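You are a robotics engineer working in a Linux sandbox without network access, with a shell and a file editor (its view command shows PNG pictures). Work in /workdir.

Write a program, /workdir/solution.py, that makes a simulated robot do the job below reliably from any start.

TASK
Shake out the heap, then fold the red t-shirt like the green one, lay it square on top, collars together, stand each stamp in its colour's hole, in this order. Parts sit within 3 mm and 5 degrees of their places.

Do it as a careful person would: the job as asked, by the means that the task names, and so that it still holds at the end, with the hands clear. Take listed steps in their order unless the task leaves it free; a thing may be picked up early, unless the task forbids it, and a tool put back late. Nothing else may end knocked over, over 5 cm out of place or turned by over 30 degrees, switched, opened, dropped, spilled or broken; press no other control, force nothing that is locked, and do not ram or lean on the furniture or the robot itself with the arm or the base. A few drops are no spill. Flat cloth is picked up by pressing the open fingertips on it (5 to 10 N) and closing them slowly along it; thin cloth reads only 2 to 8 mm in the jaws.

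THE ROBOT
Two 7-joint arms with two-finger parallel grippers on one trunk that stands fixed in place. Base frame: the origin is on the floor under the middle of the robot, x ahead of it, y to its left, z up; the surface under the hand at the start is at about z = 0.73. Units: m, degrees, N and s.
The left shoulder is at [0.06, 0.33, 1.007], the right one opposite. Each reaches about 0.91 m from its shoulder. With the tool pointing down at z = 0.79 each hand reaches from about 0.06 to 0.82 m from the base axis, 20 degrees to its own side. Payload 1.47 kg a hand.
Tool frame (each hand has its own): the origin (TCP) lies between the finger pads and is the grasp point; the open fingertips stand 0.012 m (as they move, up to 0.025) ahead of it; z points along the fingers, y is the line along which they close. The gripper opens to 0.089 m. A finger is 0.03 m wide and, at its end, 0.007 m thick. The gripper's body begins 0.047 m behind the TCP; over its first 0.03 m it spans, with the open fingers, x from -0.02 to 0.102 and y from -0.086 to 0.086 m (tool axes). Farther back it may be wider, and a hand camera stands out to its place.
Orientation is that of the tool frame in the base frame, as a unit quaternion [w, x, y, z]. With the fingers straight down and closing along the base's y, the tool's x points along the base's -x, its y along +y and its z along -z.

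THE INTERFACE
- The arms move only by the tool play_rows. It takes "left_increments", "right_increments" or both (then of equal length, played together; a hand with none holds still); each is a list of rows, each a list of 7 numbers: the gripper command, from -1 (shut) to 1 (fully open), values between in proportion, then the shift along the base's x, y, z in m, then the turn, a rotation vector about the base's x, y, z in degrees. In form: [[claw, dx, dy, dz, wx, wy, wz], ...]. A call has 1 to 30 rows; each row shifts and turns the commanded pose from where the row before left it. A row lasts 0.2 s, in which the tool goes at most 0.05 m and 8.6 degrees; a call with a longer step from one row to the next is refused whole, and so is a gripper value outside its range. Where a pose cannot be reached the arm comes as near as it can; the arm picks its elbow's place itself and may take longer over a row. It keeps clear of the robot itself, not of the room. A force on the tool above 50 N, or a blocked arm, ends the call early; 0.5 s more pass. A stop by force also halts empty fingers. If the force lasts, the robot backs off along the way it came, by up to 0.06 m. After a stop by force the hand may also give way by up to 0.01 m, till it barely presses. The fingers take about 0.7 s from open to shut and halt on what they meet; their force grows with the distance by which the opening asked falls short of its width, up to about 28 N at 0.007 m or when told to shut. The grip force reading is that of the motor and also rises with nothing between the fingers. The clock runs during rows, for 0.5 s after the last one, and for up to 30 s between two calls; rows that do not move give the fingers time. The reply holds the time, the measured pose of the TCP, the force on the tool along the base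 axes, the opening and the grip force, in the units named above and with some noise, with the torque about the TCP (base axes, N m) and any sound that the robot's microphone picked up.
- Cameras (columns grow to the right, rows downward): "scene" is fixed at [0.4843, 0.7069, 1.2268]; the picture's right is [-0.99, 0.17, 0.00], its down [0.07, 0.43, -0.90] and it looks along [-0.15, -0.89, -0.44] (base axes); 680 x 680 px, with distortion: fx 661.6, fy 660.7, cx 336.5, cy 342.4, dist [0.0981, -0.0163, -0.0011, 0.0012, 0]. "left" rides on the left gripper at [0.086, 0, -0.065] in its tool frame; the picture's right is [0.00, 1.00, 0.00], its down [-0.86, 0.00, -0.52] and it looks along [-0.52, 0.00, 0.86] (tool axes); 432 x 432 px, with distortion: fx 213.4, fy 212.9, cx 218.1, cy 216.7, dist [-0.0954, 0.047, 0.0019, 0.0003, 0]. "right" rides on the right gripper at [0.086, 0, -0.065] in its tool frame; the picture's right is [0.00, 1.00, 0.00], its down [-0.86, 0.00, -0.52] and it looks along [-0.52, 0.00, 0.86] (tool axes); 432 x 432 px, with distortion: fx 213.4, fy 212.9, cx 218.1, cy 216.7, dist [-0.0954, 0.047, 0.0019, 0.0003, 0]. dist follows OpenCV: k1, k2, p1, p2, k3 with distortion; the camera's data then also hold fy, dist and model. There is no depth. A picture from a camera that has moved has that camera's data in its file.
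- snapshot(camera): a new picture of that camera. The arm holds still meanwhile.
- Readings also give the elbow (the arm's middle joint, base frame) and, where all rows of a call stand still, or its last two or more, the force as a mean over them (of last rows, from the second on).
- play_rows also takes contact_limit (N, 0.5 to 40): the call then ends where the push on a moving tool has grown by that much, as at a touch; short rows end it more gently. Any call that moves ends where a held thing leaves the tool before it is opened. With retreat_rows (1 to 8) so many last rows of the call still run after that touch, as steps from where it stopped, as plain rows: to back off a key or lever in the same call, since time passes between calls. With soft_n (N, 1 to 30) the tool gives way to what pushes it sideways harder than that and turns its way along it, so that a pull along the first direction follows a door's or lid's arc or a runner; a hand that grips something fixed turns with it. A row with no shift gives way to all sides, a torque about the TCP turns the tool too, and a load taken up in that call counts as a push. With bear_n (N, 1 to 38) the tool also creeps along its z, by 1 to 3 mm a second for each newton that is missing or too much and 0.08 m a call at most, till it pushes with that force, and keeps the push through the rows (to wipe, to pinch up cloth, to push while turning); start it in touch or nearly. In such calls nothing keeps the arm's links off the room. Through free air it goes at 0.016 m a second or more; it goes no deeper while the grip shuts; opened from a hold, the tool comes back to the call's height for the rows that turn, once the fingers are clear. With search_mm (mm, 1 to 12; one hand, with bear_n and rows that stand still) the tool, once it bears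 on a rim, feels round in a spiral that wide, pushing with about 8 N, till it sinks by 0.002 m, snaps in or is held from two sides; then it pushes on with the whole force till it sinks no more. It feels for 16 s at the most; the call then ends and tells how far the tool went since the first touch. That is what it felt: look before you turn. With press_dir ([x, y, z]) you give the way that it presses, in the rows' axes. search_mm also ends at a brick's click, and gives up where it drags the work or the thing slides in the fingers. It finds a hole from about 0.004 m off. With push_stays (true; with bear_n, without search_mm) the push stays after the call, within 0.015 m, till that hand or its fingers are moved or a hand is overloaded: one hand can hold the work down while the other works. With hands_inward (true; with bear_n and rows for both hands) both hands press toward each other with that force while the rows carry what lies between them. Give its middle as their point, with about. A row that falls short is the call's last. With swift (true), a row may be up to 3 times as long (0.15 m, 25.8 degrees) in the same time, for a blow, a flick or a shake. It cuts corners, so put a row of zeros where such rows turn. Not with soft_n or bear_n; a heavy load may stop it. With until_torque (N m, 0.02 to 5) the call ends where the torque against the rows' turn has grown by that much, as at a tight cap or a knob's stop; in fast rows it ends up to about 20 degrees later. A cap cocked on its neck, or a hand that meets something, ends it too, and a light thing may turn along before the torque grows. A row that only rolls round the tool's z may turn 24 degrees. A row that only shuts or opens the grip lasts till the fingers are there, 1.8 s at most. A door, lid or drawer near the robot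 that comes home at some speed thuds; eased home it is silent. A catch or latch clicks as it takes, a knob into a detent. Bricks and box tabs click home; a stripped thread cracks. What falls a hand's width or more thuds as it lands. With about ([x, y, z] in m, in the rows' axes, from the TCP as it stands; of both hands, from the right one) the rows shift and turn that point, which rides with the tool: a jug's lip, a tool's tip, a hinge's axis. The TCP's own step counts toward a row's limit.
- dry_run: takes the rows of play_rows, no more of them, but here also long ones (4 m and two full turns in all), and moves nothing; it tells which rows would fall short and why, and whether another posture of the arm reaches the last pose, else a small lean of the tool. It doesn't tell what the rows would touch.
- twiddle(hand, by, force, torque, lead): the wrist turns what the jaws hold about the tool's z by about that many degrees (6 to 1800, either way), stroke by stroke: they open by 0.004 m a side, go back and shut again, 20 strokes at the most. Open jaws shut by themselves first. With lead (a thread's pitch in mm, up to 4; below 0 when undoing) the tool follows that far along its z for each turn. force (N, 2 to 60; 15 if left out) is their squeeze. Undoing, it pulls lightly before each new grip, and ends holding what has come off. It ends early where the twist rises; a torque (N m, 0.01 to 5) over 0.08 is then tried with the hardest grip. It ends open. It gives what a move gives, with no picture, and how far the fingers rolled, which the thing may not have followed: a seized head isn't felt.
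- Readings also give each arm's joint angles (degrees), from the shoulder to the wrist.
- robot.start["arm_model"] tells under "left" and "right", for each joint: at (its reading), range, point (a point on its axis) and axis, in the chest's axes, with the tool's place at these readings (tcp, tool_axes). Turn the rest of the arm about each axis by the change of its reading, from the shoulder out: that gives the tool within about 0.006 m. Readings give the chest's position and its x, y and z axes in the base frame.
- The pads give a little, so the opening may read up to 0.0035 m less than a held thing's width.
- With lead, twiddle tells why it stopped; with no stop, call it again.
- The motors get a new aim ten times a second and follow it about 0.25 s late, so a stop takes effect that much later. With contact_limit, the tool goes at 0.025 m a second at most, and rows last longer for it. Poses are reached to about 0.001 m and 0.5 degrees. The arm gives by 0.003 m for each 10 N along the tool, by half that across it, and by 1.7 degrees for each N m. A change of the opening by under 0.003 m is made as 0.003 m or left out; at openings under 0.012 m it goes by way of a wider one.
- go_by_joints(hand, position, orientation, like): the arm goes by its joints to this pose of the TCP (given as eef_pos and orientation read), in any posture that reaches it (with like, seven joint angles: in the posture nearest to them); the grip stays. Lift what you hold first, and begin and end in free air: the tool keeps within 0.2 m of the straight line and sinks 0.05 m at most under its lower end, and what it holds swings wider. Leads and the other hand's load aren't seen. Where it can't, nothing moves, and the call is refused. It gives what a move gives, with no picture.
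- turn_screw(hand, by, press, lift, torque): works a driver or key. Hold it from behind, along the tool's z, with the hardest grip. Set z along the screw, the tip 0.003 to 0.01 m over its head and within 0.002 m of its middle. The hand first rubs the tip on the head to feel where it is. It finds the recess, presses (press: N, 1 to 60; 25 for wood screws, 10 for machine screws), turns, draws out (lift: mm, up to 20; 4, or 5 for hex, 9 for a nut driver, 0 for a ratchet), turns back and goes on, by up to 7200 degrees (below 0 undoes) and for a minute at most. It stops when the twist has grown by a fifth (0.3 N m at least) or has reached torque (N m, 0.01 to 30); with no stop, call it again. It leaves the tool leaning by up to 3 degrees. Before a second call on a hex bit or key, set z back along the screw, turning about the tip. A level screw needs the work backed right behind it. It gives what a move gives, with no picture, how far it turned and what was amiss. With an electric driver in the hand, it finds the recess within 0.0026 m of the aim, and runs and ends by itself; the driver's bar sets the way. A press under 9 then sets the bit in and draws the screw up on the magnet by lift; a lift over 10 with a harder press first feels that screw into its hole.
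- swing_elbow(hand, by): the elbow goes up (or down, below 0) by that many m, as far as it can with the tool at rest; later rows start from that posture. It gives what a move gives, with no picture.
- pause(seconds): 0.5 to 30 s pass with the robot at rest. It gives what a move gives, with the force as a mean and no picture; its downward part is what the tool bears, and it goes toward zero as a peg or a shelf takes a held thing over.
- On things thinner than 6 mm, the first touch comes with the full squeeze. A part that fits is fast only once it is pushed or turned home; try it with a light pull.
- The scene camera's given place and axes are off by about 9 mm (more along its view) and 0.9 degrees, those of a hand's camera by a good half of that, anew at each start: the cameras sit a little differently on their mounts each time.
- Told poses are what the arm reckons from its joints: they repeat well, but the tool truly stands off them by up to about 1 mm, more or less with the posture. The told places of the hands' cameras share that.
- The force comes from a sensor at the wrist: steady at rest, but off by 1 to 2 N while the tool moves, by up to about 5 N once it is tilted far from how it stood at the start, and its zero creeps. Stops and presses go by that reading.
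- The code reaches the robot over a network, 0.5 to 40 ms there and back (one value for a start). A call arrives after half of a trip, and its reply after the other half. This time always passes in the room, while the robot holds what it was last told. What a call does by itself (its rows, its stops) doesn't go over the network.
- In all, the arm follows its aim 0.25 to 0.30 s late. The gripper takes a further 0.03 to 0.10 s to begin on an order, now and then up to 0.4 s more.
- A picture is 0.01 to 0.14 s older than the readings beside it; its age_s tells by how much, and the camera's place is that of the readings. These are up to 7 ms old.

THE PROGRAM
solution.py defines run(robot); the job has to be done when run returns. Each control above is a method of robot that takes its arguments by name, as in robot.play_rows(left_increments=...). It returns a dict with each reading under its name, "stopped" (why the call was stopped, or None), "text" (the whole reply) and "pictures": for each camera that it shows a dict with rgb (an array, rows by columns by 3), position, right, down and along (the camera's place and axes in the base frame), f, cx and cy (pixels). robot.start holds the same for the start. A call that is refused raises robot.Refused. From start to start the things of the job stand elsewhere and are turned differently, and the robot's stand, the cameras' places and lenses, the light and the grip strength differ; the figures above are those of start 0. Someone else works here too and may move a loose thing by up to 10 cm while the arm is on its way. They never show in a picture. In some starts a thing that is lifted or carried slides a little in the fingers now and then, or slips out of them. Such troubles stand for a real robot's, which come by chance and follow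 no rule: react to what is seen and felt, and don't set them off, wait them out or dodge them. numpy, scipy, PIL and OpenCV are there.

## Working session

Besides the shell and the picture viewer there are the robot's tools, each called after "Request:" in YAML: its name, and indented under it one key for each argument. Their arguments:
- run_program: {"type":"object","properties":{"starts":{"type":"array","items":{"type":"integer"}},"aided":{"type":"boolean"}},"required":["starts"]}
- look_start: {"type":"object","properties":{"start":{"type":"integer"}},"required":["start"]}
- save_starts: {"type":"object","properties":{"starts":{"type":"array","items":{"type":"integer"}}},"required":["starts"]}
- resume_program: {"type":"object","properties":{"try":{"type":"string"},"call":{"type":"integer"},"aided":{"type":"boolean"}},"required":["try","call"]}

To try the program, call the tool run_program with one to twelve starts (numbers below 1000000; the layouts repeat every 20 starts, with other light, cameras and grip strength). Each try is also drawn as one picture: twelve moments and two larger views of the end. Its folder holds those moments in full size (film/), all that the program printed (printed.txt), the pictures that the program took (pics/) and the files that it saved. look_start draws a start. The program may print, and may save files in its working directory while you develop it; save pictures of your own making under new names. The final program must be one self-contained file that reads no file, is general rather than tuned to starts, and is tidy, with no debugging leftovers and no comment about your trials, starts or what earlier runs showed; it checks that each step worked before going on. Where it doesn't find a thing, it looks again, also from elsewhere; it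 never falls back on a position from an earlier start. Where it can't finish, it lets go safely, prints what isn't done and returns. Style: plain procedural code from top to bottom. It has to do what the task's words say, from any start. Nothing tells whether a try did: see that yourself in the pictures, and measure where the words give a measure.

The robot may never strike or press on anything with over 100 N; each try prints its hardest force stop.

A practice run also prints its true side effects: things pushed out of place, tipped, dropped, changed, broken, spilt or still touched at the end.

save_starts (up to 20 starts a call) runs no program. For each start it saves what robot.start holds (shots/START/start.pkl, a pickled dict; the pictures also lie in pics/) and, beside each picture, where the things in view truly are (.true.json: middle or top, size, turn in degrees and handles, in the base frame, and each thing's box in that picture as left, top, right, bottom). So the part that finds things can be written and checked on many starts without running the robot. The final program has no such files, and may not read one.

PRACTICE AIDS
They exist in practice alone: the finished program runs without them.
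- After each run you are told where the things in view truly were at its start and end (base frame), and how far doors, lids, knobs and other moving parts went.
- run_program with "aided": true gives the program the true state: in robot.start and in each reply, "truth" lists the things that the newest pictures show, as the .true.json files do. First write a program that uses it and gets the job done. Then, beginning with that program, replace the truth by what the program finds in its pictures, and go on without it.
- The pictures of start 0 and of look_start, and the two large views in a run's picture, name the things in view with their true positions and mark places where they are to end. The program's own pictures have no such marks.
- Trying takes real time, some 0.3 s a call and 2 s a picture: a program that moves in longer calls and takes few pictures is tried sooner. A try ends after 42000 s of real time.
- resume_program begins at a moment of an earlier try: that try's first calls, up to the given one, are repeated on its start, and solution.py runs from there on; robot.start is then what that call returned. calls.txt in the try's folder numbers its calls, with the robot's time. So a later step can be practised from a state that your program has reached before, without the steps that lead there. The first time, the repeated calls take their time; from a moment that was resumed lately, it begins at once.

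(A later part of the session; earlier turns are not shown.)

```bash
cd /workdir && cat src/c_see.py src/d_shirt.py
```

```text
# ---------------------------------------------------------------- seeing

def snapshot(hand):
    picture = dict(state['robot'].snapshot(camera=hand)['pictures'][hand])
    picture['told'] = np.array(picture['position']), np.array([picture['right'], picture['down'], picture['along']])
    picture['white'] = state['white'].get(hand)
    return corrected(picture, state['mount'][hand])


def corrected(picture, mount):
    """The picture with its camera put right by a shift (m) and a turn (rad) in the camera's axes."""
    place, axes = picture['told']
    return dict(picture, place=place + mount[:3] @ axes, axes=Rotation.from_rotvec(mount[3:]).as_matrix() @ axes)


def project(picture, xy, z):
    """The pixels (column, row) at which places show; far off the picture where they can't."""
    xy = np.asarray(xy, float)
    seen = (np.concatenate([xy, np.broadcast_to(z, xy.shape[:-1])[..., None]], -1) - picture['place']) @ picture['axes'].T
    depth = np.maximum(seen[..., 2], 1e-3)
    x, y = seen[..., 0] / depth, seen[..., 1] / depth
    k1, k2, p1, p2, k3 = picture['dist']
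    r2 = x * x + y * y
    gain = 1 + r2 * (k1 + r2 * (k2 + r2 * k3))
    u = picture['cx'] + picture['f'] * (x * gain + 2 * p1 * x * y + p2 * (r2 + 2 * x * x))
    v = picture['cy'] + picture['fy'] * (y * gain + p1 * (r2 + 2 * y * y) + 2 * p2 * x * y)
    return np.where((r2 < 3)[..., None], np.stack([u, v], -1), -1e4)


def unproject(picture, pixels, z):
    """The places at height z that pixels show."""
    lens = np.array([[picture['f'], 0, picture['cx']], [0, picture['fy'], picture['cy']], [0, 0, 1]])
    flat = cv2.undistortPoints(np.asarray(pixels, float).reshape(-1, 1, 2), lens, np.array(picture['dist'], float))[:, 0]
    rays = np.c_[flat, np.ones(len(flat))] @ picture['axes']
    return picture['place'][:2] + rays[:, :2] * (z - picture['place'][2]) / rays[:, 2:]


def colours_at(picture, xy, z):
    """The colours that a picture shows at a two-dimensional array of places."""
    pixels = project(picture, xy, z).astype(np.float32)
    return cv2.remap(picture['rgb'].astype(np.float32), pixels[..., 0], pixels[..., 1], cv2.INTER_LINEAR)


def grid(low, high, step):
    return np.stack(np.meshgrid(np.arange(low[0], high[0], step), np.arange(low[1], high[1], step), indexing='ij'), -1)


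def leanings(rgb, white):
    """How far each colour departs from the table's toward each of the tints."""
    balanced = np.asarray(rgb) / white + 0.01
    return (balanced / balanced.sum(-1, keepdims=True) - WOOD) @ (TINTS - WOOD).T / length(TINTS - WOOD)


def dye(picture, places, z, colour):
    """How strongly (0 to 1) a picture shows a colour at each of the places."""
    toward = leanings(colours_at(picture, places, z), picture['white'])
    own = toward[..., COLOURS.index(colour)]
    return np.clip(own / 0.1 - 0.5, 0, 1) * (own == toward.max(-1))


def shows(picture, places, z, colour):
    return dye(picture, places, z, colour) > 0.55


def patches(mask):
    """The connected parts of a mask, the largest first."""
    count, labels, stats, _ = cv2.connectedComponentsWithStats(mask.astype(np.uint8))
    return [labels == 1 + k for k in np.argsort(-stats[1:, cv2.CC_STAT_AREA])[:12]]


def ring_scores(picture, around, span, step, blur):
    """For the places near a place: how much whiter it is just outside a ring about them than inside it."""
    reach = step * round(0.025 / step)
    off = (length(grid((-reach, -reach), (reach + step / 2,) * 2, step)) - RING_RADIUS) / blur
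    edge = off * np.exp(-off ** 2 / 2) * (off < (reach - RING_RADIUS) / blur)
    edge /= np.where(edge > 0, edge[edge > 0].sum(), -edge[edge < 0].sum())
    places = grid(np.array(around) - span - reach, np.array(around) + span + reach, step)
    view = colours_at(picture, places, STRIP_Z)
    scores = cv2.filter2D(np.sqrt(view.min(-1) / max(np.percentile(view.min(-1), 98), 1)), -1, edge)
    scores[cv2.erode(view.max(-1), np.ones(edge.shape)) == 0] = 0
    inner = slice(len(edge) // 2, -(len(edge) // 2))
    return places[inner, inner], scores[inner, inner]


def ring_near(picture, guess):
    """The middle of the coloured ring that lies on white near a place, or None."""
    places, scores = ring_scores(picture, guess, 0.012, 0.0004, 0.0012)
    weights = np.maximum(scores - 0.85 * scores.max(), 0) + 1e-12
    middle = np.average(places.reshape(-1, 2), 0, weights.ravel())
    rays = np.array([RING_RADIUS - 0.003, RING_RADIUS + 0.003])[:, None, None] * heading(np.arange(0, 360, 2))
    inside, outside = colours_at(picture, middle + rays, STRIP_Z).min(-1).reshape(2, 18, 10).mean(-1)
    return middle if np.sum(outside > 1.15 * inside + 1) >= 15 else None


def find_rings(picture, around, span):
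    """The row of six rings near a place: {colour: middle} and the strip's white, or None."""
    step = 0.002
    places, scores = ring_scores(picture, around, span, step, 0.002)
    peaks = np.argwhere((scores == cv2.dilate(scores, np.ones((11, 11)))) & (scores > 0.05))
    best, row = 0.05, None
    for a in peaks:
        for b in peaks[np.abs(length(peaks - a) * step / (5 * RING_PITCH) - 1) < 0.09]:
            cells = np.linspace(a, b, 6)
            weakest = map_coordinates(scores, cells.T, order=1).min()
            if weakest > best:
                best, row = weakest, places[0, 0] + cells * step
    if row is None or sum(ring_near(picture, middle) is not None for middle in row) < 4:
        return None
    between = (row[1:] + row[:-1])[:, None] / 2 + np.outer((-0.014, 0.014), heading(angle(row[-1] - row[0]) + 90))
    white = np.median(colours_at(picture, between, STRIP_Z), (0, 1))
    tints = np.median(colours_at(picture, row[:, None] + 0.016 * heading(np.arange(0, 360, 20)), STRIP_Z), 1)
    order = linear_sum_assignment(leanings(tints, white).T[:6], maximize=True)[1]
    return dict(zip(COLOURS, row[order])), white


def look(hand, target, z, distance, turn=0):
    """A picture of a place from above, past the fingers, or None.

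    The hand is turned by `turn` from the arm's easiest yaw, as far as the arm allows.
    """
    away = unit(np.asarray(target) - shoulder(hand)[:2])
    sight = np.array([-np.sin(np.radians(15)), 0, np.cos(np.radians(15))])
    ways, costs = [], []
    for extra in (0, -20, 20, -45, 45):
        for lean in (0, -12, 12, 24, 36):
            yaw = angle(away) + 180 + turn + extra
            s = at((0, 0), 0, yaw, lean * away - 15 * heading(yaw), WIDE)
            s[:3] = np.r_[target, z] - frame(s) @ (distance * sight + CAMERA)
            ways.append(from_home(hand, s))
            costs.append(2e-4 * abs(extra) + 5e-4 * abs(lean))
    room, plan = best_plan({hand: ways}, {hand: costs})
    note('look', hand, target, room, plan[hand][0][1], plan[hand][1].round())
    if room < -0.01 or not begin_plan(plan):
        return None
    go({hand: plan[hand][0][1]}, {'rows': 2})
    picture = snapshot(hand)
    go_home(hand)
    return picture


def strip_middle():
    return np.mean(list(state['rings'].values()), 0)


def tray_pose():
    """The tray's middle, and the direction of its row of holes from purple to red."""
    row = angle(state['rings']['red'] - state['rings']['purple'])
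    return np.r_[strip_middle() + 0.117 * heading(row - 90), row]


def find_tray():
    """Looks for the tray's row of rings, from one place after another."""
    targets = [(0.42, -0.22), (0.42, -0.05), (0.60, -0.22), (0.35, -0.30), (0.55, 0.10)]
    for target in ([strip_middle()] if 'rings' in state else []) + targets:
        picture = look('right', target, STRIP_Z, 0.42)
        found = picture and find_rings(picture, target, 0.35)
        if found:
            rings, state['white']['right'] = found
            for colour, guess in rings.items():
                middle = ring_near(picture, guess)
                rings[colour] = guess if middle is None else middle
            state['rings'] = rings
            return dict(picture, white=found[1])
    return None


def beside_tray():
    """The middle of the table's part beyond the tray, where the stamps wait."""
    return strip_middle() + (0.24, -0.13)


def find_wall():
    """The y at which the table ends on the right."""
    picture = look('right', beside_tray(), TABLE, 0.42)
    if picture is None:
        return state['wall']
    places = grid(beside_tray() - (0.08, 0.45), beside_tray() + (0.08, 0), 0.002)
    view = colours_at(picture, places, TABLE) / picture['white']
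    return places[0, np.argmax(np.mean(view[..., 0] > 1.18 * view[..., 2], 0) > 0.5), 1]


def calibrate(hand):
    """Finds how a hand's camera truly sits, from the rings as seen from several sides."""
    sightings = []
    for aside, distance, turn in ((0.02, 0.52, 0), (0, 0.25, -90), (0, 0.25, 90), (0.16, 0.36, -30), (-0.14, 0.36, -30)):
        picture = look(hand, strip_middle() + (0, aside), STRIP_Z, distance, turn if hand == 'right' else -turn)
        found = picture and find_rings(picture, strip_middle(), 0.25)
        if found:
            state['white'][hand] = found[1]
            middles = [ring_near(picture, guess) for guess in found[0].values()]
            sightings += [(picture, k, project(picture, middle, STRIP_Z)) for k, middle in enumerate(middles) if middle is not None]
    if len(sightings) < 20:
        return False

    def errors(guess):
        off = [project(corrected(picture, guess[:6]), guess[6 + 2 * k:8 + 2 * k], STRIP_Z) - pixel for picture, k, pixel in sightings]
        return np.r_[np.ravel(off), 0.4 * guess[:6] / np.repeat([0.005, 0.008], 3)]

    fit = least_squares(errors, np.r_[state['mount'][hand], np.ravel(list(state['rings'].values()))], x_scale=0.001)
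    note('calibrate', hand, len(sightings), fit.x[:6], np.std(fit.fun), fit.x[6:8], fit.x[-2:])
    if np.std(fit.fun) > 0.8:
        return False
    state['mount'][hand] = fit.x[:6]
    state['rings'] = dict(zip(COLOURS, fit.x[6:].reshape(6, 2)))
    return True




# ---------------------------------------------------------------- seeing the shirt

# Half of the spread shirt's outline: across from its middle line, and up from its hem.
HEM, ARMPIT, CUFF_LOW, CUFF, SHOULDER, NECK = np.array([(0.16, 0), (0.158, 0.25), (0.189, 0.241), (0.243, 0.327), (0.135, 0.396), (0.052, 0.438)])
HALF = np.array([(0, 0), HEM, ARMPIT, CUFF_LOW, CUFF, SHOULDER, NECK, (0.03, 0.427), (0, 0.423)])
OUTLINE = np.r_[HALF, HALF[-2:0:-1] * (-1, 1)]
CORNER = np.array([(0.04, 0), HEM, (0.159, 0.15)])
COLLAR = np.r_[[(0.12, 0.404)], OUTLINE[6:11], [(-0.12, 0.404)]]
CHEST, THROAT, SLEEVE = np.array([(0, 0.22), HALF[-1], (0.19, 0.361)])
CELL = 0.002


def placed(pose, points):
    """Where points of a pattern lie at a pose: (x, y, the direction of the pattern's second axis)."""
    pose, points = np.asarray(pose), np.asarray(points)
    return pose[..., :2] + points[..., :1] * heading(pose[..., 2] - 90) + points[..., 1:] * heading(pose[..., 2])


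def local(pose, places):
    """The reverse of `placed`."""
    pose = np.asarray(pose)
    off = places - pose[..., :2]
    return np.stack([(off * heading(pose[..., 2] - 90)).sum(-1), (off * heading(pose[..., 2])).sum(-1)], -1)


def along(corners, step=0.006):
    """Points along a line through some corners."""
    return np.concatenate([np.linspace(a, b, int(length(b - a) / step) + 2)[:-1] for a, b in zip(corners, corners[1:])])


def garment(picture, around, z, tint):
    """The largest patch of a tint in a picture: the places of its cloth, its rim and its print; or None."""
    places = grid(np.array(around) - 0.45, np.array(around) + 0.45, CELL)
    dyed = np.uint8(dye(picture, places, z, tint) > 0.3)
    closed = cv2.morphologyEx(dyed, cv2.MORPH_CLOSE, cv2.getStructuringElement(cv2.MORPH_ELLIPSE, (5, 5)))
    rim = max(cv2.findContours(closed, cv2.RETR_EXTERNAL, cv2.CHAIN_APPROX_NONE)[0], key=cv2.contourArea, default=None)
    if rim is None or cv2.contourArea(rim) * CELL ** 2 < 0.005:
        return None
    cloth = cv2.fillPoly(np.zeros_like(closed), [rim], 1)
    inner = cv2.erode(cv2.fillPoly(np.zeros_like(closed), [cv2.convexHull(rim)], 1), np.ones((7, 7)))
    view = colours_at(picture, places, z) / picture['white']
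    white = (view[..., 0] < 1.18 * view[..., 2]) & (view.min(-1) > 0.45)
    return {'cloth': places[cloth > 0], 'rim': places[rim[:, 0, 1], rim[:, 0, 0]], 'print': places[white & (inner > dyed)]}


def work_pose():
    """The free part of the table; the hands work side by side along its second axis."""
    return np.array([0.495, strip_middle()[1] + 0.36, 70])


def see_shirt():
    """The red shirt as it lies on the table, seen from right above it; or None."""
    for shift in ((0, 0), (0, 0.25), (0, -0.25), (0.2, 0), (-0.2, 0)):
        target = state.get('shirt place', work_pose()[:2]) + shift
        for _ in range(3):
            picture = look('left', target, TABLE, 0.58)
            shirt = picture and garment(picture, target, TABLE + 0.004, 'red')
            if not shirt:
                break
            middle = (shirt['rim'].min(0) + shirt['rim'].max(0)) / 2
            if length(middle - target) < 0.05:
                return shirt
            target = state['shirt place'] = middle
        if shirt:
            return shirt
    return None


def box_of(seen, toward):
    """The pose of a garment's bounding box, with its second axis nearest to a direction, and its size."""
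    turn = cv2.minAreaRect(seen['rim'].astype(np.float32))[2]
    turn += 90 * round(wrap(toward - turn) / 90)
    rim = local((0, 0, turn), seen['rim'])
    return np.r_[placed((0, 0, turn), (rim.min(0) + rim.max(0)) / 2), turn], np.ptp(rim, axis=0)


def see_pile(tint):
    """The pose (toward its collar) and the size of the folded shirt that lies uppermost in the tray; or None."""
    for shift in ((0, -0.14), (0.06, -0.10), (-0.06, -0.10)):
        target = strip_middle() + shift
        picture = look('right', target, STRIP_Z, 0.40)
        seen = picture and garment(picture, target, STRIP_Z + (0.012 if tint == 'red' else -0.004), tint)
        if seen and len(seen['print']) > 200:
            box, size = box_of(seen, tray_pose()[2])
            ends = box[2] + 90 * (size[0] > size[1]) + np.array([0, 180])
            return box_of(seen, ends[np.argmax(heading(ends) @ (box[:2] - np.median(seen['print'], 0)))])
    return None


def nudged(pose, pivot, span, step, turns):
    """Poses near a pose: a point of the pattern is shifted, and the pattern turned about it."""
    shifts = grid((-span, -span), (span + 1e-6, span + 1e-6), step).reshape(-1, 2)
    poses = np.array([(*(placed(pose, pivot) + shift), pose[2] + turn) for shift in shifts for turn in turns])
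    return np.c_[placed(poses, -pivot), poses[:, 2]]


def distance_to(outline):
    """A function that tells how far places lie outside an outline (below 0: inside it)."""
    low = outline.min(0) - 0.1
    inside = np.zeros(grid(low, outline.max(0) + 0.1, CELL).shape[:2], np.uint8)
    cv2.fillPoly(inside, [np.round((outline - low) / CELL)[:, ::-1].astype(np.int32)], 1)
    off = CELL * (cv2.distanceTransform(1 - inside, cv2.DIST_L2, 5) - cv2.distanceTransform(inside, cv2.DIST_L2, 5) + inside)
    return lambda places: map_coordinates(off, np.moveaxis((places - low) / CELL, -1, 0), order=0, mode='nearest')


def fit_pattern(shirt):
    """The pose at which the spread shirt's outline best follows the rim."""
    outside = distance_to(OUTLINE)

    def scores(poses, blur):
        gaps = outside(local(poses[:, None], shirt['rim'][::5]))
        return (np.exp(-(gaps / blur) ** 2) - np.clip(gaps / 0.03, 0, 1)).sum(1)

    poses = nudged(np.r_[shirt['cloth'].mean(0) - CHEST, 90], CHEST, 0.08, 0.01, range(0, 360, 4))
    poses = np.concatenate([nudged(pose, CHEST, 0.008, 0.002, range(-3, 4)) for pose in poses[np.argsort(-scores(poses, 0.012))[:12]]])
    return poses[np.argmax(scores(poses, 0.006))]


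def fit_part(shirt, pose, corners):
    """Fits a stretch of the outline to the rim near where it should be; gives its pose and its misfit."""
    points, outside = along(np.array(corners)), distance_to(shirt['rim'])
    for span, step, turns in ((0.04, 0.004, range(-18, 19, 3)), (0.003, 0.001, range(-2, 3))):
        poses = nudged(pose, points.mean(0), span, step, turns)
        misfits = np.sqrt(np.mean(outside(placed(poses[:, None], points)) ** 2, 1))
        pose = poses[np.argmin(misfits)]
    return pose, misfits.min()


def survey(shirt):
    """Adds to a seen shirt its pose, which of its parts lie clean, and how far it is from lying spread."""
    pose, area = fit_pattern(shirt), len(shirt['cloth']) * CELL ** 2
    fits = {side: fit_part(shirt, pose, CORNER * (side, 1)) for side in (1, -1)}
    collar, collar_misfit = fit_part(shirt, pose, COLLAR)
    hems = {side: placed(fit, HEM * (side, 1)) for side, (fit, misfit) in fits.items() if misfit < (0.007 if area > 0.11 else 0.0045) and area > 0.07}
    shirt.update(area=area, hems=hems, collar=collar if collar_misfit < 0.007 and area > 0.07 else None, misfit=1.0)
    if len(hems) == 2 and shirt['collar'] is not None:
        foot = (hems[1] + hems[-1]) / 2
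        pose = np.r_[foot, angle(placed(collar, THROAT) - foot)]
        body = np.r_[along(CORNER), along(CORNER * (-1, 1)), along(COLLAR)]
        shirt['misfit'] = np.sqrt(np.mean(distance_to(shirt['rim'])(placed(pose, body)) ** 2))
    shirt['pose'], across = pose, local(pose, shirt['rim'])[:, 0]
    shirt['sleeves'] = {side: (side * across).max() for side in (1, -1)}
    return shirt
```

```bash
cd /workdir && cat src/e_cloth.py src/g_main.py
```

```text
# ---------------------------------------------------------------- handling cloth
#
# A hold is (place, closing direction, route). A route's rows are (x, y, height, turn): where the
# fingertips go after the pinch, how high over the table, and how far the hand has turned by then.

PINCH = 0.040
P = dict(opening=0.036, bite=0.036, lines=(0.101, 0.105), arc=0.8, sweep=0.025, drop=0.010, attempts=10, eager=1, side_ends=((0.18, 0), (-0.175, -8)), way='F', slack=16, tilts=(0, 14, 28), settle=10, calm=False)


def fingertips_at(xy, height, yaw, lean, width):
    cos, sin = heading(length(lean))
    return at(xy - 0.024 * sin * unit(lean), TABLE + height + 0.024 * cos + 0.012 * sin, yaw, lean, width)


def cloth_way(hand, hold, yaw, tilt, bed, opening):
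    """The states of one hand: at home, over the cloth, on it, shut on it, and along its route."""
    place, _, route = hold
    ahead = heading(yaw)
    lean = np.clip(1.3 * reach_lean(hand, place, TABLE + 0.08) @ ahead - tilt, -35, 35)
    corner = 0.007 * np.clip(lean / 14, -1, 1)
    states = [fingertips_at(place + corner * ahead, height, yaw, lean * ahead, width)
              for height, width in ((0.09, opening), (bed + 0.024, opening), (bed, opening), (bed + 0.012, 0))]
    for *xy, height, turn in route:
        ahead = heading(yaw + turn)
        states.append(fingertips_at(xy + corner * ahead, height, yaw + turn, reach_lean(hand, xy, TABLE + height + 0.024) - tilt * ahead, 0))
    return from_home(hand, *states)


def cloth_plan(options, bed=0.001, slack=45, tilts=(0,), opening=0.036):
    """Of several options, each {hand: hold}, the plan that suits the arms best; or None."""
    plans = []
    for holds in options:
        ways, costs = {h: [] for h in holds}, {h: [] for h in holds}
        for h, hold in holds.items():
            for off in np.linspace(-slack, slack, 5):
                for yaw in (hold[1] + off - 90, hold[1] + off + 90):
                    for tilt in tilts:
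                        ways[h].append(cloth_way(h, hold, yaw, tilt, bed, opening))
                        costs[h].append(3e-4 * abs(off) + 4e-4 * length(ways[h][-1][2, 4:6]))
        room, plan = best_plan(ways, costs)
        note('option', room, state['worth'], {h: (w[3], j.round()) for h, (w, j) in plan.items()})
        if room > -0.01:
            plans.append((state['worth'], plan, holds))
    return max(plans, key=lambda entry: entry[0], default=(0, None, None))[1:]


def legs(plan, part, shifts=None):
    """The legs of `go` for a slice of a plan's states."""
    ways = {h: way[part] + (shifts[h] if shifts else 0) for h, (way, _) in plan.items()}
    return [dict(zip(ways, states)) for states in zip(*ways.values())]


def holding(hand):
    return state['aim'][hand][6] < 0.001 < reading(hand, 'width')


def pinch(shirt, plan, holds):
    """Pinches the cloth as planned, if it still lies as it was seen; tells whether all hands hold it."""
    if not begin_plan(plan) or not go(*legs(plan, slice(1, 2)), {'rows': 2}):
        return False
    for hand, (place, _, _) in holds.items():
        places = place + grid((-0.03, -0.03), (0.031, 0.031), 0.005)
        expected = length(places[..., None, :] - shirt['cloth']).min(-1) < CELL
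        differ = np.mean(shows(snapshot(hand), places, TABLE + 0.004, 'red') != expected)
        note('differ', hand, differ)
        if differ > 0.3:
            return False
    near, low, raised = legs(plan, slice(2, 5))
    unloaded = {h: reading(h, 'force')[2] for h in plan}
    if not go(near, dict(low, rows=2)):
        return False
    for _ in range(3):
        light = [h for h in plan if reading(h, 'force')[2] < unloaded[h] + 2]
        if light:
            go({h: at(z=state['aim'][h][2] - 0.0015) for h in light})
    shut = {h: at(z=state['aim'][h][2] + 0.002, width=0) for h in plan}
    return go(dict(shut, rows=2), {'rows': 2}, raised) and all(holding(h) for h in plan)


def let_go(onward):
    """Opens the hands, strokes the pinched edge over in each one's direction and leaves."""
    sweeps = {h: at(state['aim'][h][:2] + P['sweep'] * unit(way)) for h, way in onward.items()}
    go({h: at(width=0.028) for h in onward}, {'rows': 2}, sweeps)
    go_home(*onward)


def give_up_hold():
    """After a failed move: lays down on the free part of the table whatever is still held."""
    held = [h for h in HANDS if holding(h)][:1]
    others = [h for h in HANDS if h not in held]
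    go({h: at(width=0.04) for h in others}, {'rows': 2})
    go_home(*others)
    for hand in held:
        if state['aim'][hand][2] > TABLE + 0.2 or state['aim'][hand][1] < strip_middle()[1] + 0.04:
            free = state['shirt place'] = work_pose()[:2] - 0.08
            for xy, z in ((state['aim'][hand][:2], 1.25), (free, 1.25), (free, TABLE + 0.08)):
                go({hand: at(xy, z, None, reach_lean(hand, xy, z))})
        go({hand: at(width=0.04)}, {'rows': 2})
        go_home(hand)


def across_hands():
    return angle(state['aim']['left'][:2] - state['aim']['right'][:2])


def shake(hands):
    direction = heading(across_hands() - 90 if len(hands) == 2 else 50)
    strokes = [dict({h: at(state['aim'][h][:2] + side * direction) for h in hands}, step=0.14) for side in (0.05, -0.05, 0.05, -0.05, 0)]
    return go(*strokes, {'rows': P['settle'] if len(hands) == 2 else 1}, swift=True)


def handle(shirt, options, goal, hang=0, stretch=0.0, shaken=False, **planning):
    """Pinches the shirt and takes it along the best of the options' routes, which leave it near `goal`.

    With `hang`, so many rows of the route come after the shirt is stretched and shaken.
    Tells whether that went well; gives None where the arms can follow none of the routes.
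    """
    plan, holds = cloth_plan(options, **planning)
    if plan is None:
        return None
    done = pinch(shirt, plan, holds)
    if done:
        state['shirt place'] = goal
    done = done and go(*legs(plan, slice(5, -hang or None)))
    if done and stretch:
        go(dict({h: at(state['aim'][h][:2] + side * stretch * heading(across_hands())) for h, side in zip(HANDS, (1, -1))}, step=0.005), contact_limit=2.5)
        note('stretched', length(state['aim']['left'][:2] - state['aim']['right'][:2]))
    if done and hang:
        shifts = {h: np.r_[(state['aim'][h] - way[-hang - 1])[:2], np.zeros(5)] for h, (way, _) in plan.items()}
        done = all(holding(h) for h in plan) and (not shaken or shake(plan)) and go(*legs(plan, slice(-hang, None), shifts))
    if not done or not all(holding(h) for h in plan):
        give_up_hold()
        return False
    let_go({h: route[-1][:2] - route[-2][:2] for h, (_, _, route) in holds.items()})
    return True


# ---------------------------------------------------------------- spreading the shirt

def inward(shirt, tip):
    """The direction in which the cloth lies from a place on its rim."""
    return unit(shirt['cloth'][length(shirt['cloth'] - tip) < 0.035].mean(0) - tip)


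def edge_hold(shirt, tip, route, depth=0.013):
    """A hold on the rim, whose route is given for the rim's place."""
    way_in = inward(shirt, tip)
    route = np.array(route, float)
    route[:, :2] += depth * heading(angle(way_in) + route[:, 3])
    return tip + depth * way_in, angle(way_in), route


def farthest(shirt, place):
    return shirt['rim'][np.argmax(length(shirt['rim'] - place))]


def nearest(shirt, place):
    return shirt['rim'][np.argmin(length(shirt['rim'] - place))]


def rope_end():
    return np.array([0.46, max(work_pose()[1], 0.23) + 0.32])


def shake_into_rope(shirt, tips):
    """Shakes the shirt by one of some places on its rim and lays it down as a long rope."""
    start, end = rope_end() - (0.04, 0.53), rope_end()
    holds = [edge_hold(shirt, tip, [(*(2 * tip + start) / 3, 0.2, 0), (*start, 0.52, 0), (*(end - (0, 0.05)), 0.05, 0), (*end, 0.02, 0)]) for tip in tips]
    return handle(shirt, [{'left': hold} for hold in holds], end - (0, 0.21), hang=2, shaken=True, bed=0.003, slack=60)


def hang_and_lay(shirt, pairs, hanging, stretch, ends, aside=0.0, flip=None, calm=False):
    """Lifts the shirt by a pair of places (left, right), stretches and shakes it, and draws it out on the table.

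    `hanging` is how far it hangs down, `ends` are where along the work area's first axis the hands may
    come down, and `flip` asks to turn the shirt over, or not to.
    """
    options, drop = [], hanging + 0.025
    for left, right in pairs:
        middle, half, line = (left + right) / 2, length(left - right) / 2, angle(left - right)
        trailing = local((*middle, line), shirt['cloth'].mean(0))[0]
        for last, skew in ends:
            work = work_pose() + (0, 0, skew)
            turn = wrap(work[2] - line)
            if abs(turn) > 130 or flip not in (None, trailing * last > 0):
                continue
            first = last - np.sign(last) * (hanging + 0.04)
            high, start, low, end = placed(work, np.c_[(0.5 * first, first, last - 0.07 * np.sign(last), last), [aside] * 4])
            stations = [(middle + (high - middle) * share, 0.06 + (drop - 0.06) * share, turn * share) for share in np.linspace(0, 1, 5)]
            stations += [(start, drop - 0.02, turn), (low, 0.05, turn), (end, P['drop'], turn)]
            routes = [[(*(centre + side * half * heading(line + by)), height, by) for centre, height, by in stations] for side in (1, -1)]
            options.append({h: edge_hold(shirt, tip, route) for h, tip, route in zip(HANDS, (left, right), routes)})
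    return handle(shirt, options, work_pose()[:2], hang=3, stretch=stretch, shaken=not calm, bed=0.002)


def apex_and_end(shirt):
    """For a shirt that was laid by two far corners: the corner that trailed, and the nearer of the two."""
    rim = shirt['rim']
    ends = [rim[np.argmax(local(work_pose(), rim) @ (0.5, side))] for side in (1, -1)]
    apex = rim[np.argmin(rim @ heading(angle(ends[0] - ends[1]) - 90))]
    return apex, min(ends, key=lambda end: abs(length(end - apex) - 0.3))


def both_ways(a, b):
    return [(a, b), (b, a)]


def spreading_steps(shirt, history):
    """The steps that may spread the shirt further, the most promising first."""
    steps = []
    if shirt['collar'] is not None and shirt['area'] > 0.115:
        worth = {side: min(shirt['sleeves'][side], 0.21) - min(shirt['sleeves'][-side], 0.21) for side in shirt['hems']}
        steps += [('side', side) for side in sorted(worth, key=worth.get, reverse=True)]
    if len(shirt['hems']) == 2:
        steps.append(('hem', 0))
    if shirt['collar'] is not None:
        steps.append(('shoulders', 0))
    steps = [step for step in steps if history[-3:].count(step[0]) < 3 - (step[0] != 'side')]
    if history[-1] == 'diagonal' and shirt['area'] > 0.045:
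        steps.append(('corner', 0))
    if history[-2:] == ['rope'] * 2:
        steps.append(('diagonal', 0))
    if history[-1] == 'rope':
        steps.append(('rope', 1))
    return steps + [('rope', 0)]


def spreading_step(shirt, step, side):
    """Takes one step; tells whether it went well, or gives None where the arms can't take it."""
    if step == 'side':
        pair = nearest(shirt, shirt['hems'][side]), nearest(shirt, placed(shirt['collar'], SLEEVE * (side, 1)))
        return hang_and_lay(shirt, [pair], 0.41, 0.012, P['side_ends'], flip=len(shirt['print']) > 300, calm=P['calm'])
    if step == 'hem':
        return hang_and_lay(shirt, both_ways(*(nearest(shirt, hem) for hem in shirt['hems'].values())), 0.43, 0.025, [(-0.175, 0)], calm=P['calm'] > 1)
    if step == 'shoulders':
        pair = [nearest(shirt, placed(shirt['collar'], SHOULDER * (side, 1))) for side in (1, -1)]
        return hang_and_lay(shirt, both_ways(*pair), 0.40, 0.012, [(0.22, 0)])
    if step == 'corner':
        return hang_and_lay(shirt, both_ways(*apex_and_end(shirt)), 0.44, 0.04, [(0.24, 0)])
    if step == 'diagonal':
        tip = farthest(shirt, rope_end())
        return hang_and_lay(shirt, [(farthest(shirt, tip), tip)], 0.31, 0.04, [(0.135, 0)], aside=0.04)
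    tip = farthest(shirt, rope_end() if side else shirt['cloth'].mean(0))
    return shake_into_rope(shirt, [tip] if side else [tip, farthest(shirt, tip)])


def lies_spread(shirt, patience):
    """Tells whether the shirt lies flat and face down in the work area, with its collar toward the tray."""
    work, pose = work_pose(), shirt['pose']
    in_place = abs(wrap(pose[2] - work[2] + 183)) < 14 and length(placed(pose, CHEST) - work[:2]) < 0.08
    flat = shirt['misfit'] < 0.007 + 0.001 * patience and min(shirt['sleeves'].values()) > 0.175 - 0.01 * patience
    return in_place and flat and len(shirt['print']) < 300


def spread_shirt():
    """Shakes the shirt out till it lies spread; gives it as it lies then, or None."""
    history = ['']
    for attempt in range(P['attempts']):
        shirt = see_shirt()
        if shirt is None:
            return None
        survey(shirt)
        note('SHIRT', attempt, history[-1], 'area', shirt['area'], 'print', len(shirt['print']), shirt['pose'], 'misfit', shirt['misfit'], 'hems', list(shirt['hems']), 'collar', shirt['collar'] is not None, 'sleeves', *shirt['sleeves'].values())
        if lies_spread(shirt, P['eager'] * history.count('side')):
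            return shirt
        for step, side in spreading_steps(shirt, history):
            done = spreading_step(shirt, step, side)
            note('STEP', step, done, side)
            if done is not None:
                history.append(step if done else step + ' failed')
                break
    return None


# ---------------------------------------------------------------- folding

def fold_side(shirt, pose, side):
    """Folds one side, with its sleeve, over onto the back."""
    holds = []
    for point, way_in, line in zip((HEM + (0, 0.017), CUFF), ((-1, 0), (-1, -0.1)), P['lines']):
        tip = nearest(shirt, placed(pose, point * (side, 1)))
        way_in = unit(placed(pose, np.multiply(way_in, (side, 1))) - pose[:2])
        if length(tip - placed(pose, point * (side, 1))) > 0.02:
            way_in = inward(shirt, tip)
        place = tip + 0.011 * way_in
        across, up = local(pose, place) * (side, 1)
        radius = across - line
        route = [(*placed(pose, (side * (line + (radius - 0.012) * cos), up)), P['drop'] + 0.006 + P['arc'] * (radius - 0.02) * sin, 0)
                 for cos, sin in heading(np.array([40, 75, 110, 145, 180]))]
        holds.append((place, angle(way_in), np.array(route)))
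    return handle(shirt, [dict(zip(HANDS, holds))], placed(pose, CHEST), slack=30)


def end_of(shirt, toward):
    """The pose of the middle of one end of the narrow shirt, that end's corners as seen from it, and the shirt's length."""
    box, size = box_of(shirt, toward)
    rim = local(box, shirt['rim']) - (0, size[1] / 2)
    corners = np.array([rim[np.argmax(rim @ (1.3 * side, 1))] for side in (1, -1)])
    middle = np.array([corners[:, 0].mean(), 0])
    return np.r_[placed(box, middle + (0, size[1] / 2)), box[2]], corners - middle, size[1]


def end_holds(end, places, stations):
    """The holds that take two places (left, right) on an end, as seen from that end, along some stations.

    A station is (x, y, height, turn) for the middle of that end.
    """
    return {hand: (placed(end, place), end[2], np.array([(*placed((x, y, end[2] + turn), place), height, turn) for x, y, height, turn in stations]))
            for hand, place in zip(HANDS, places)}


def fold_in_half(shirt, toward):
    """Draws the narrow shirt within reach by its shoulders and lays them over onto its hem."""
    end, corners, span = end_of(shirt, toward)
    places = corners - [(0.013, P['bite'] / 2 - 0.014), (-0.013, P['bite'] / 2 - 0.014)]
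    draw = max(min(placed(end, (0, -span))[1] - 0.26, end[1] - strip_middle()[1] + 0.04) / 0.94, -0.035)
    back = 0.328 - 1.4 * (P['bite'] - 0.036)
    stations = [(*placed(end, (0, up)), height, 0) for up, height in
                ((draw / 2, 0.07), (draw, 0.12), (draw - 0.086, 0.168), (draw - 0.196, 0.162), (draw - 0.281, 0.10), (draw - back, 0.028))]
    options = [end_holds(end, pair, stations) for pair in both_ways(*places)]
    note('HALF', end, corners.ravel(), span, draw)
    return handle(shirt, options, placed(end, (0, draw - 0.275)), bed=0.001, opening=P['bite'], slack=P['slack'], tilts=P['tilts'])


def carry_to_pile(shirt, toward, pile):
    """Lifts the folded shirt by one end and lays it on the pile, the other end first."""
    way = 1 if P['way'] == 'F' else -1
    end, corners, _ = end_of(shirt, toward + 90 - 90 * way)
    turn, over = wrap(pile[2] + 90 + 90 * way - end[2]), placed(pile, (0, 0.10 * way))
    free = np.array([max(over[0], 0.4), max(end[1] - 0.1 * (way < 0), strip_middle()[1] + 0.12)])
    stations = [(*(end[:2] + (free - end[:2]) * share), 0.29 * rise, turn * by)
                for share, by, rise in ((0.1, 0, 0.33), (0.4, 0.3, 0.7), (0.7, 0.65, 0.93), (1, 1, 1))]
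    stations += [(*placed(pile, (0, way * ahead)), height, turn)
                 for ahead, height in ((0.12, 0.28), (0.12, 0.24), (0.12, 0.24), (0.06, 0.195), (-0.05, 0.10), (-0.113, 0.045))]
    if way > 0:
        places = np.c_[corners[:, 0] - (0.014, -0.014), corners[:, 1] / 2 - 0.012]
        return handle(shirt, [end_holds(end, places, stations)], pile[:2], bed=0.004, slack=P['slack'], tilts=P['tilts'])
    places = corners - [(0.013, 0.012), (-0.013, 0.012)]
    return handle(shirt, [end_holds(end, places[::-1], stations)], pile[:2], bed=0.002, opening=0.05, slack=P['slack'], tilts=P['tilts'])


def widths(shirt, toward):
    """How wide a narrow shirt is at several places along it."""
    box, size = box_of(shirt, toward)
    rim = local(box, shirt['rim'])
    return np.array([np.ptp(rim[np.abs(rim[:, 1] - up) < 0.004, 0]) for up in np.linspace(0.02 - size[1] / 2, size[1] / 2 - 0.04, 6)])


def fold_shirt():
    """Spreads the shirt, folds it and lays it on the green one; tells whether it lies there neatly."""
    shirt = spread_shirt()
    if shirt is None:
        return False
    pose = shirt['pose']
    for side in (1, -1):
        for _ in range(2):
            done = fold_side(shirt, pose, side)
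            note('STEP', 'fold', done, side)
            shirt = see_shirt()
            if side > 0:
                fit, misfit = fit_part(shirt, pose, CORNER * (-1, 1))
                collar, collar_misfit = fit_part(shirt, pose, COLLAR[1:])
                foot = placed(fit, HEM * (-1, 1)) + 0.155 * heading(pose[2] - 90)
                note('REFIT', pose, fit, misfit, collar, collar_misfit)
                if max(misfit, collar_misfit) < 0.007:
                    pose = np.r_[foot, angle(placed(collar, THROAT) - foot)]
                else:
                    pose = np.r_[placed(pose, (0.013, 0)), pose[2]]
            note('FOLDED', side, done, pose, box_of(shirt, pose[2]), widths(shirt, pose[2]))
            if done is not False:
                break
    for _ in range(2):
        done = fold_in_half(shirt, pose[2])
        note('STEP', 'half', done)
        shirt = see_shirt()
        note('FOLDED', 0, done, box_of(shirt, pose[2]), widths(shirt, pose[2]), len(shirt['print']))
        if done is not False or box_of(shirt, pose[2])[1][1] < 0.4:
            break
    if not done:
        return False
    for _ in range(2):
        pile = see_pile('green')
        note('PILE', pile)
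        done = carry_to_pile(shirt, pose[2], pile[0])
        note('STEP', 'pile', done)
        if done is not False:
            break
        shirt = see_shirt()
    if done:
        note('LAID', done, see_pile('red'))
    return done


# ---------------------------------------------------------------- the job

def get_ready(robot):
    """Brings both hands home, finds the tray and the wall and sets the cameras right."""
    start = robot.start
    state.update(robot=robot, reply=start, model=start['arm_model'], chest=np.array(start['chest position']),
                 mount={h: np.zeros(6) for h in HANDS}, white={}, grips=[], began=time.time())
    state['aim'] = {h: measured(h, at(yaw=0, width=WIDE)) for h in HANDS}
    state['wall'] = shoulder('right')[1] - 0.15
    for hand, side in zip(HANDS, (-1, 1)):
        unwind = 40 * side * np.sign(reading(hand, 'joint angles')[6])
        go({hand: at(HOME[hand][:2], HOME[hand][2], state['aim'][hand][3] + unwind)})
    for hand in HANDS[::-1]:
        if not any(('rings' in state and tries == 0 or find_tray()) and calibrate(hand) for tries in range(3)):
            return False
    state['wall'] = find_wall()
    note('wall', state['wall'])
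    return True
```

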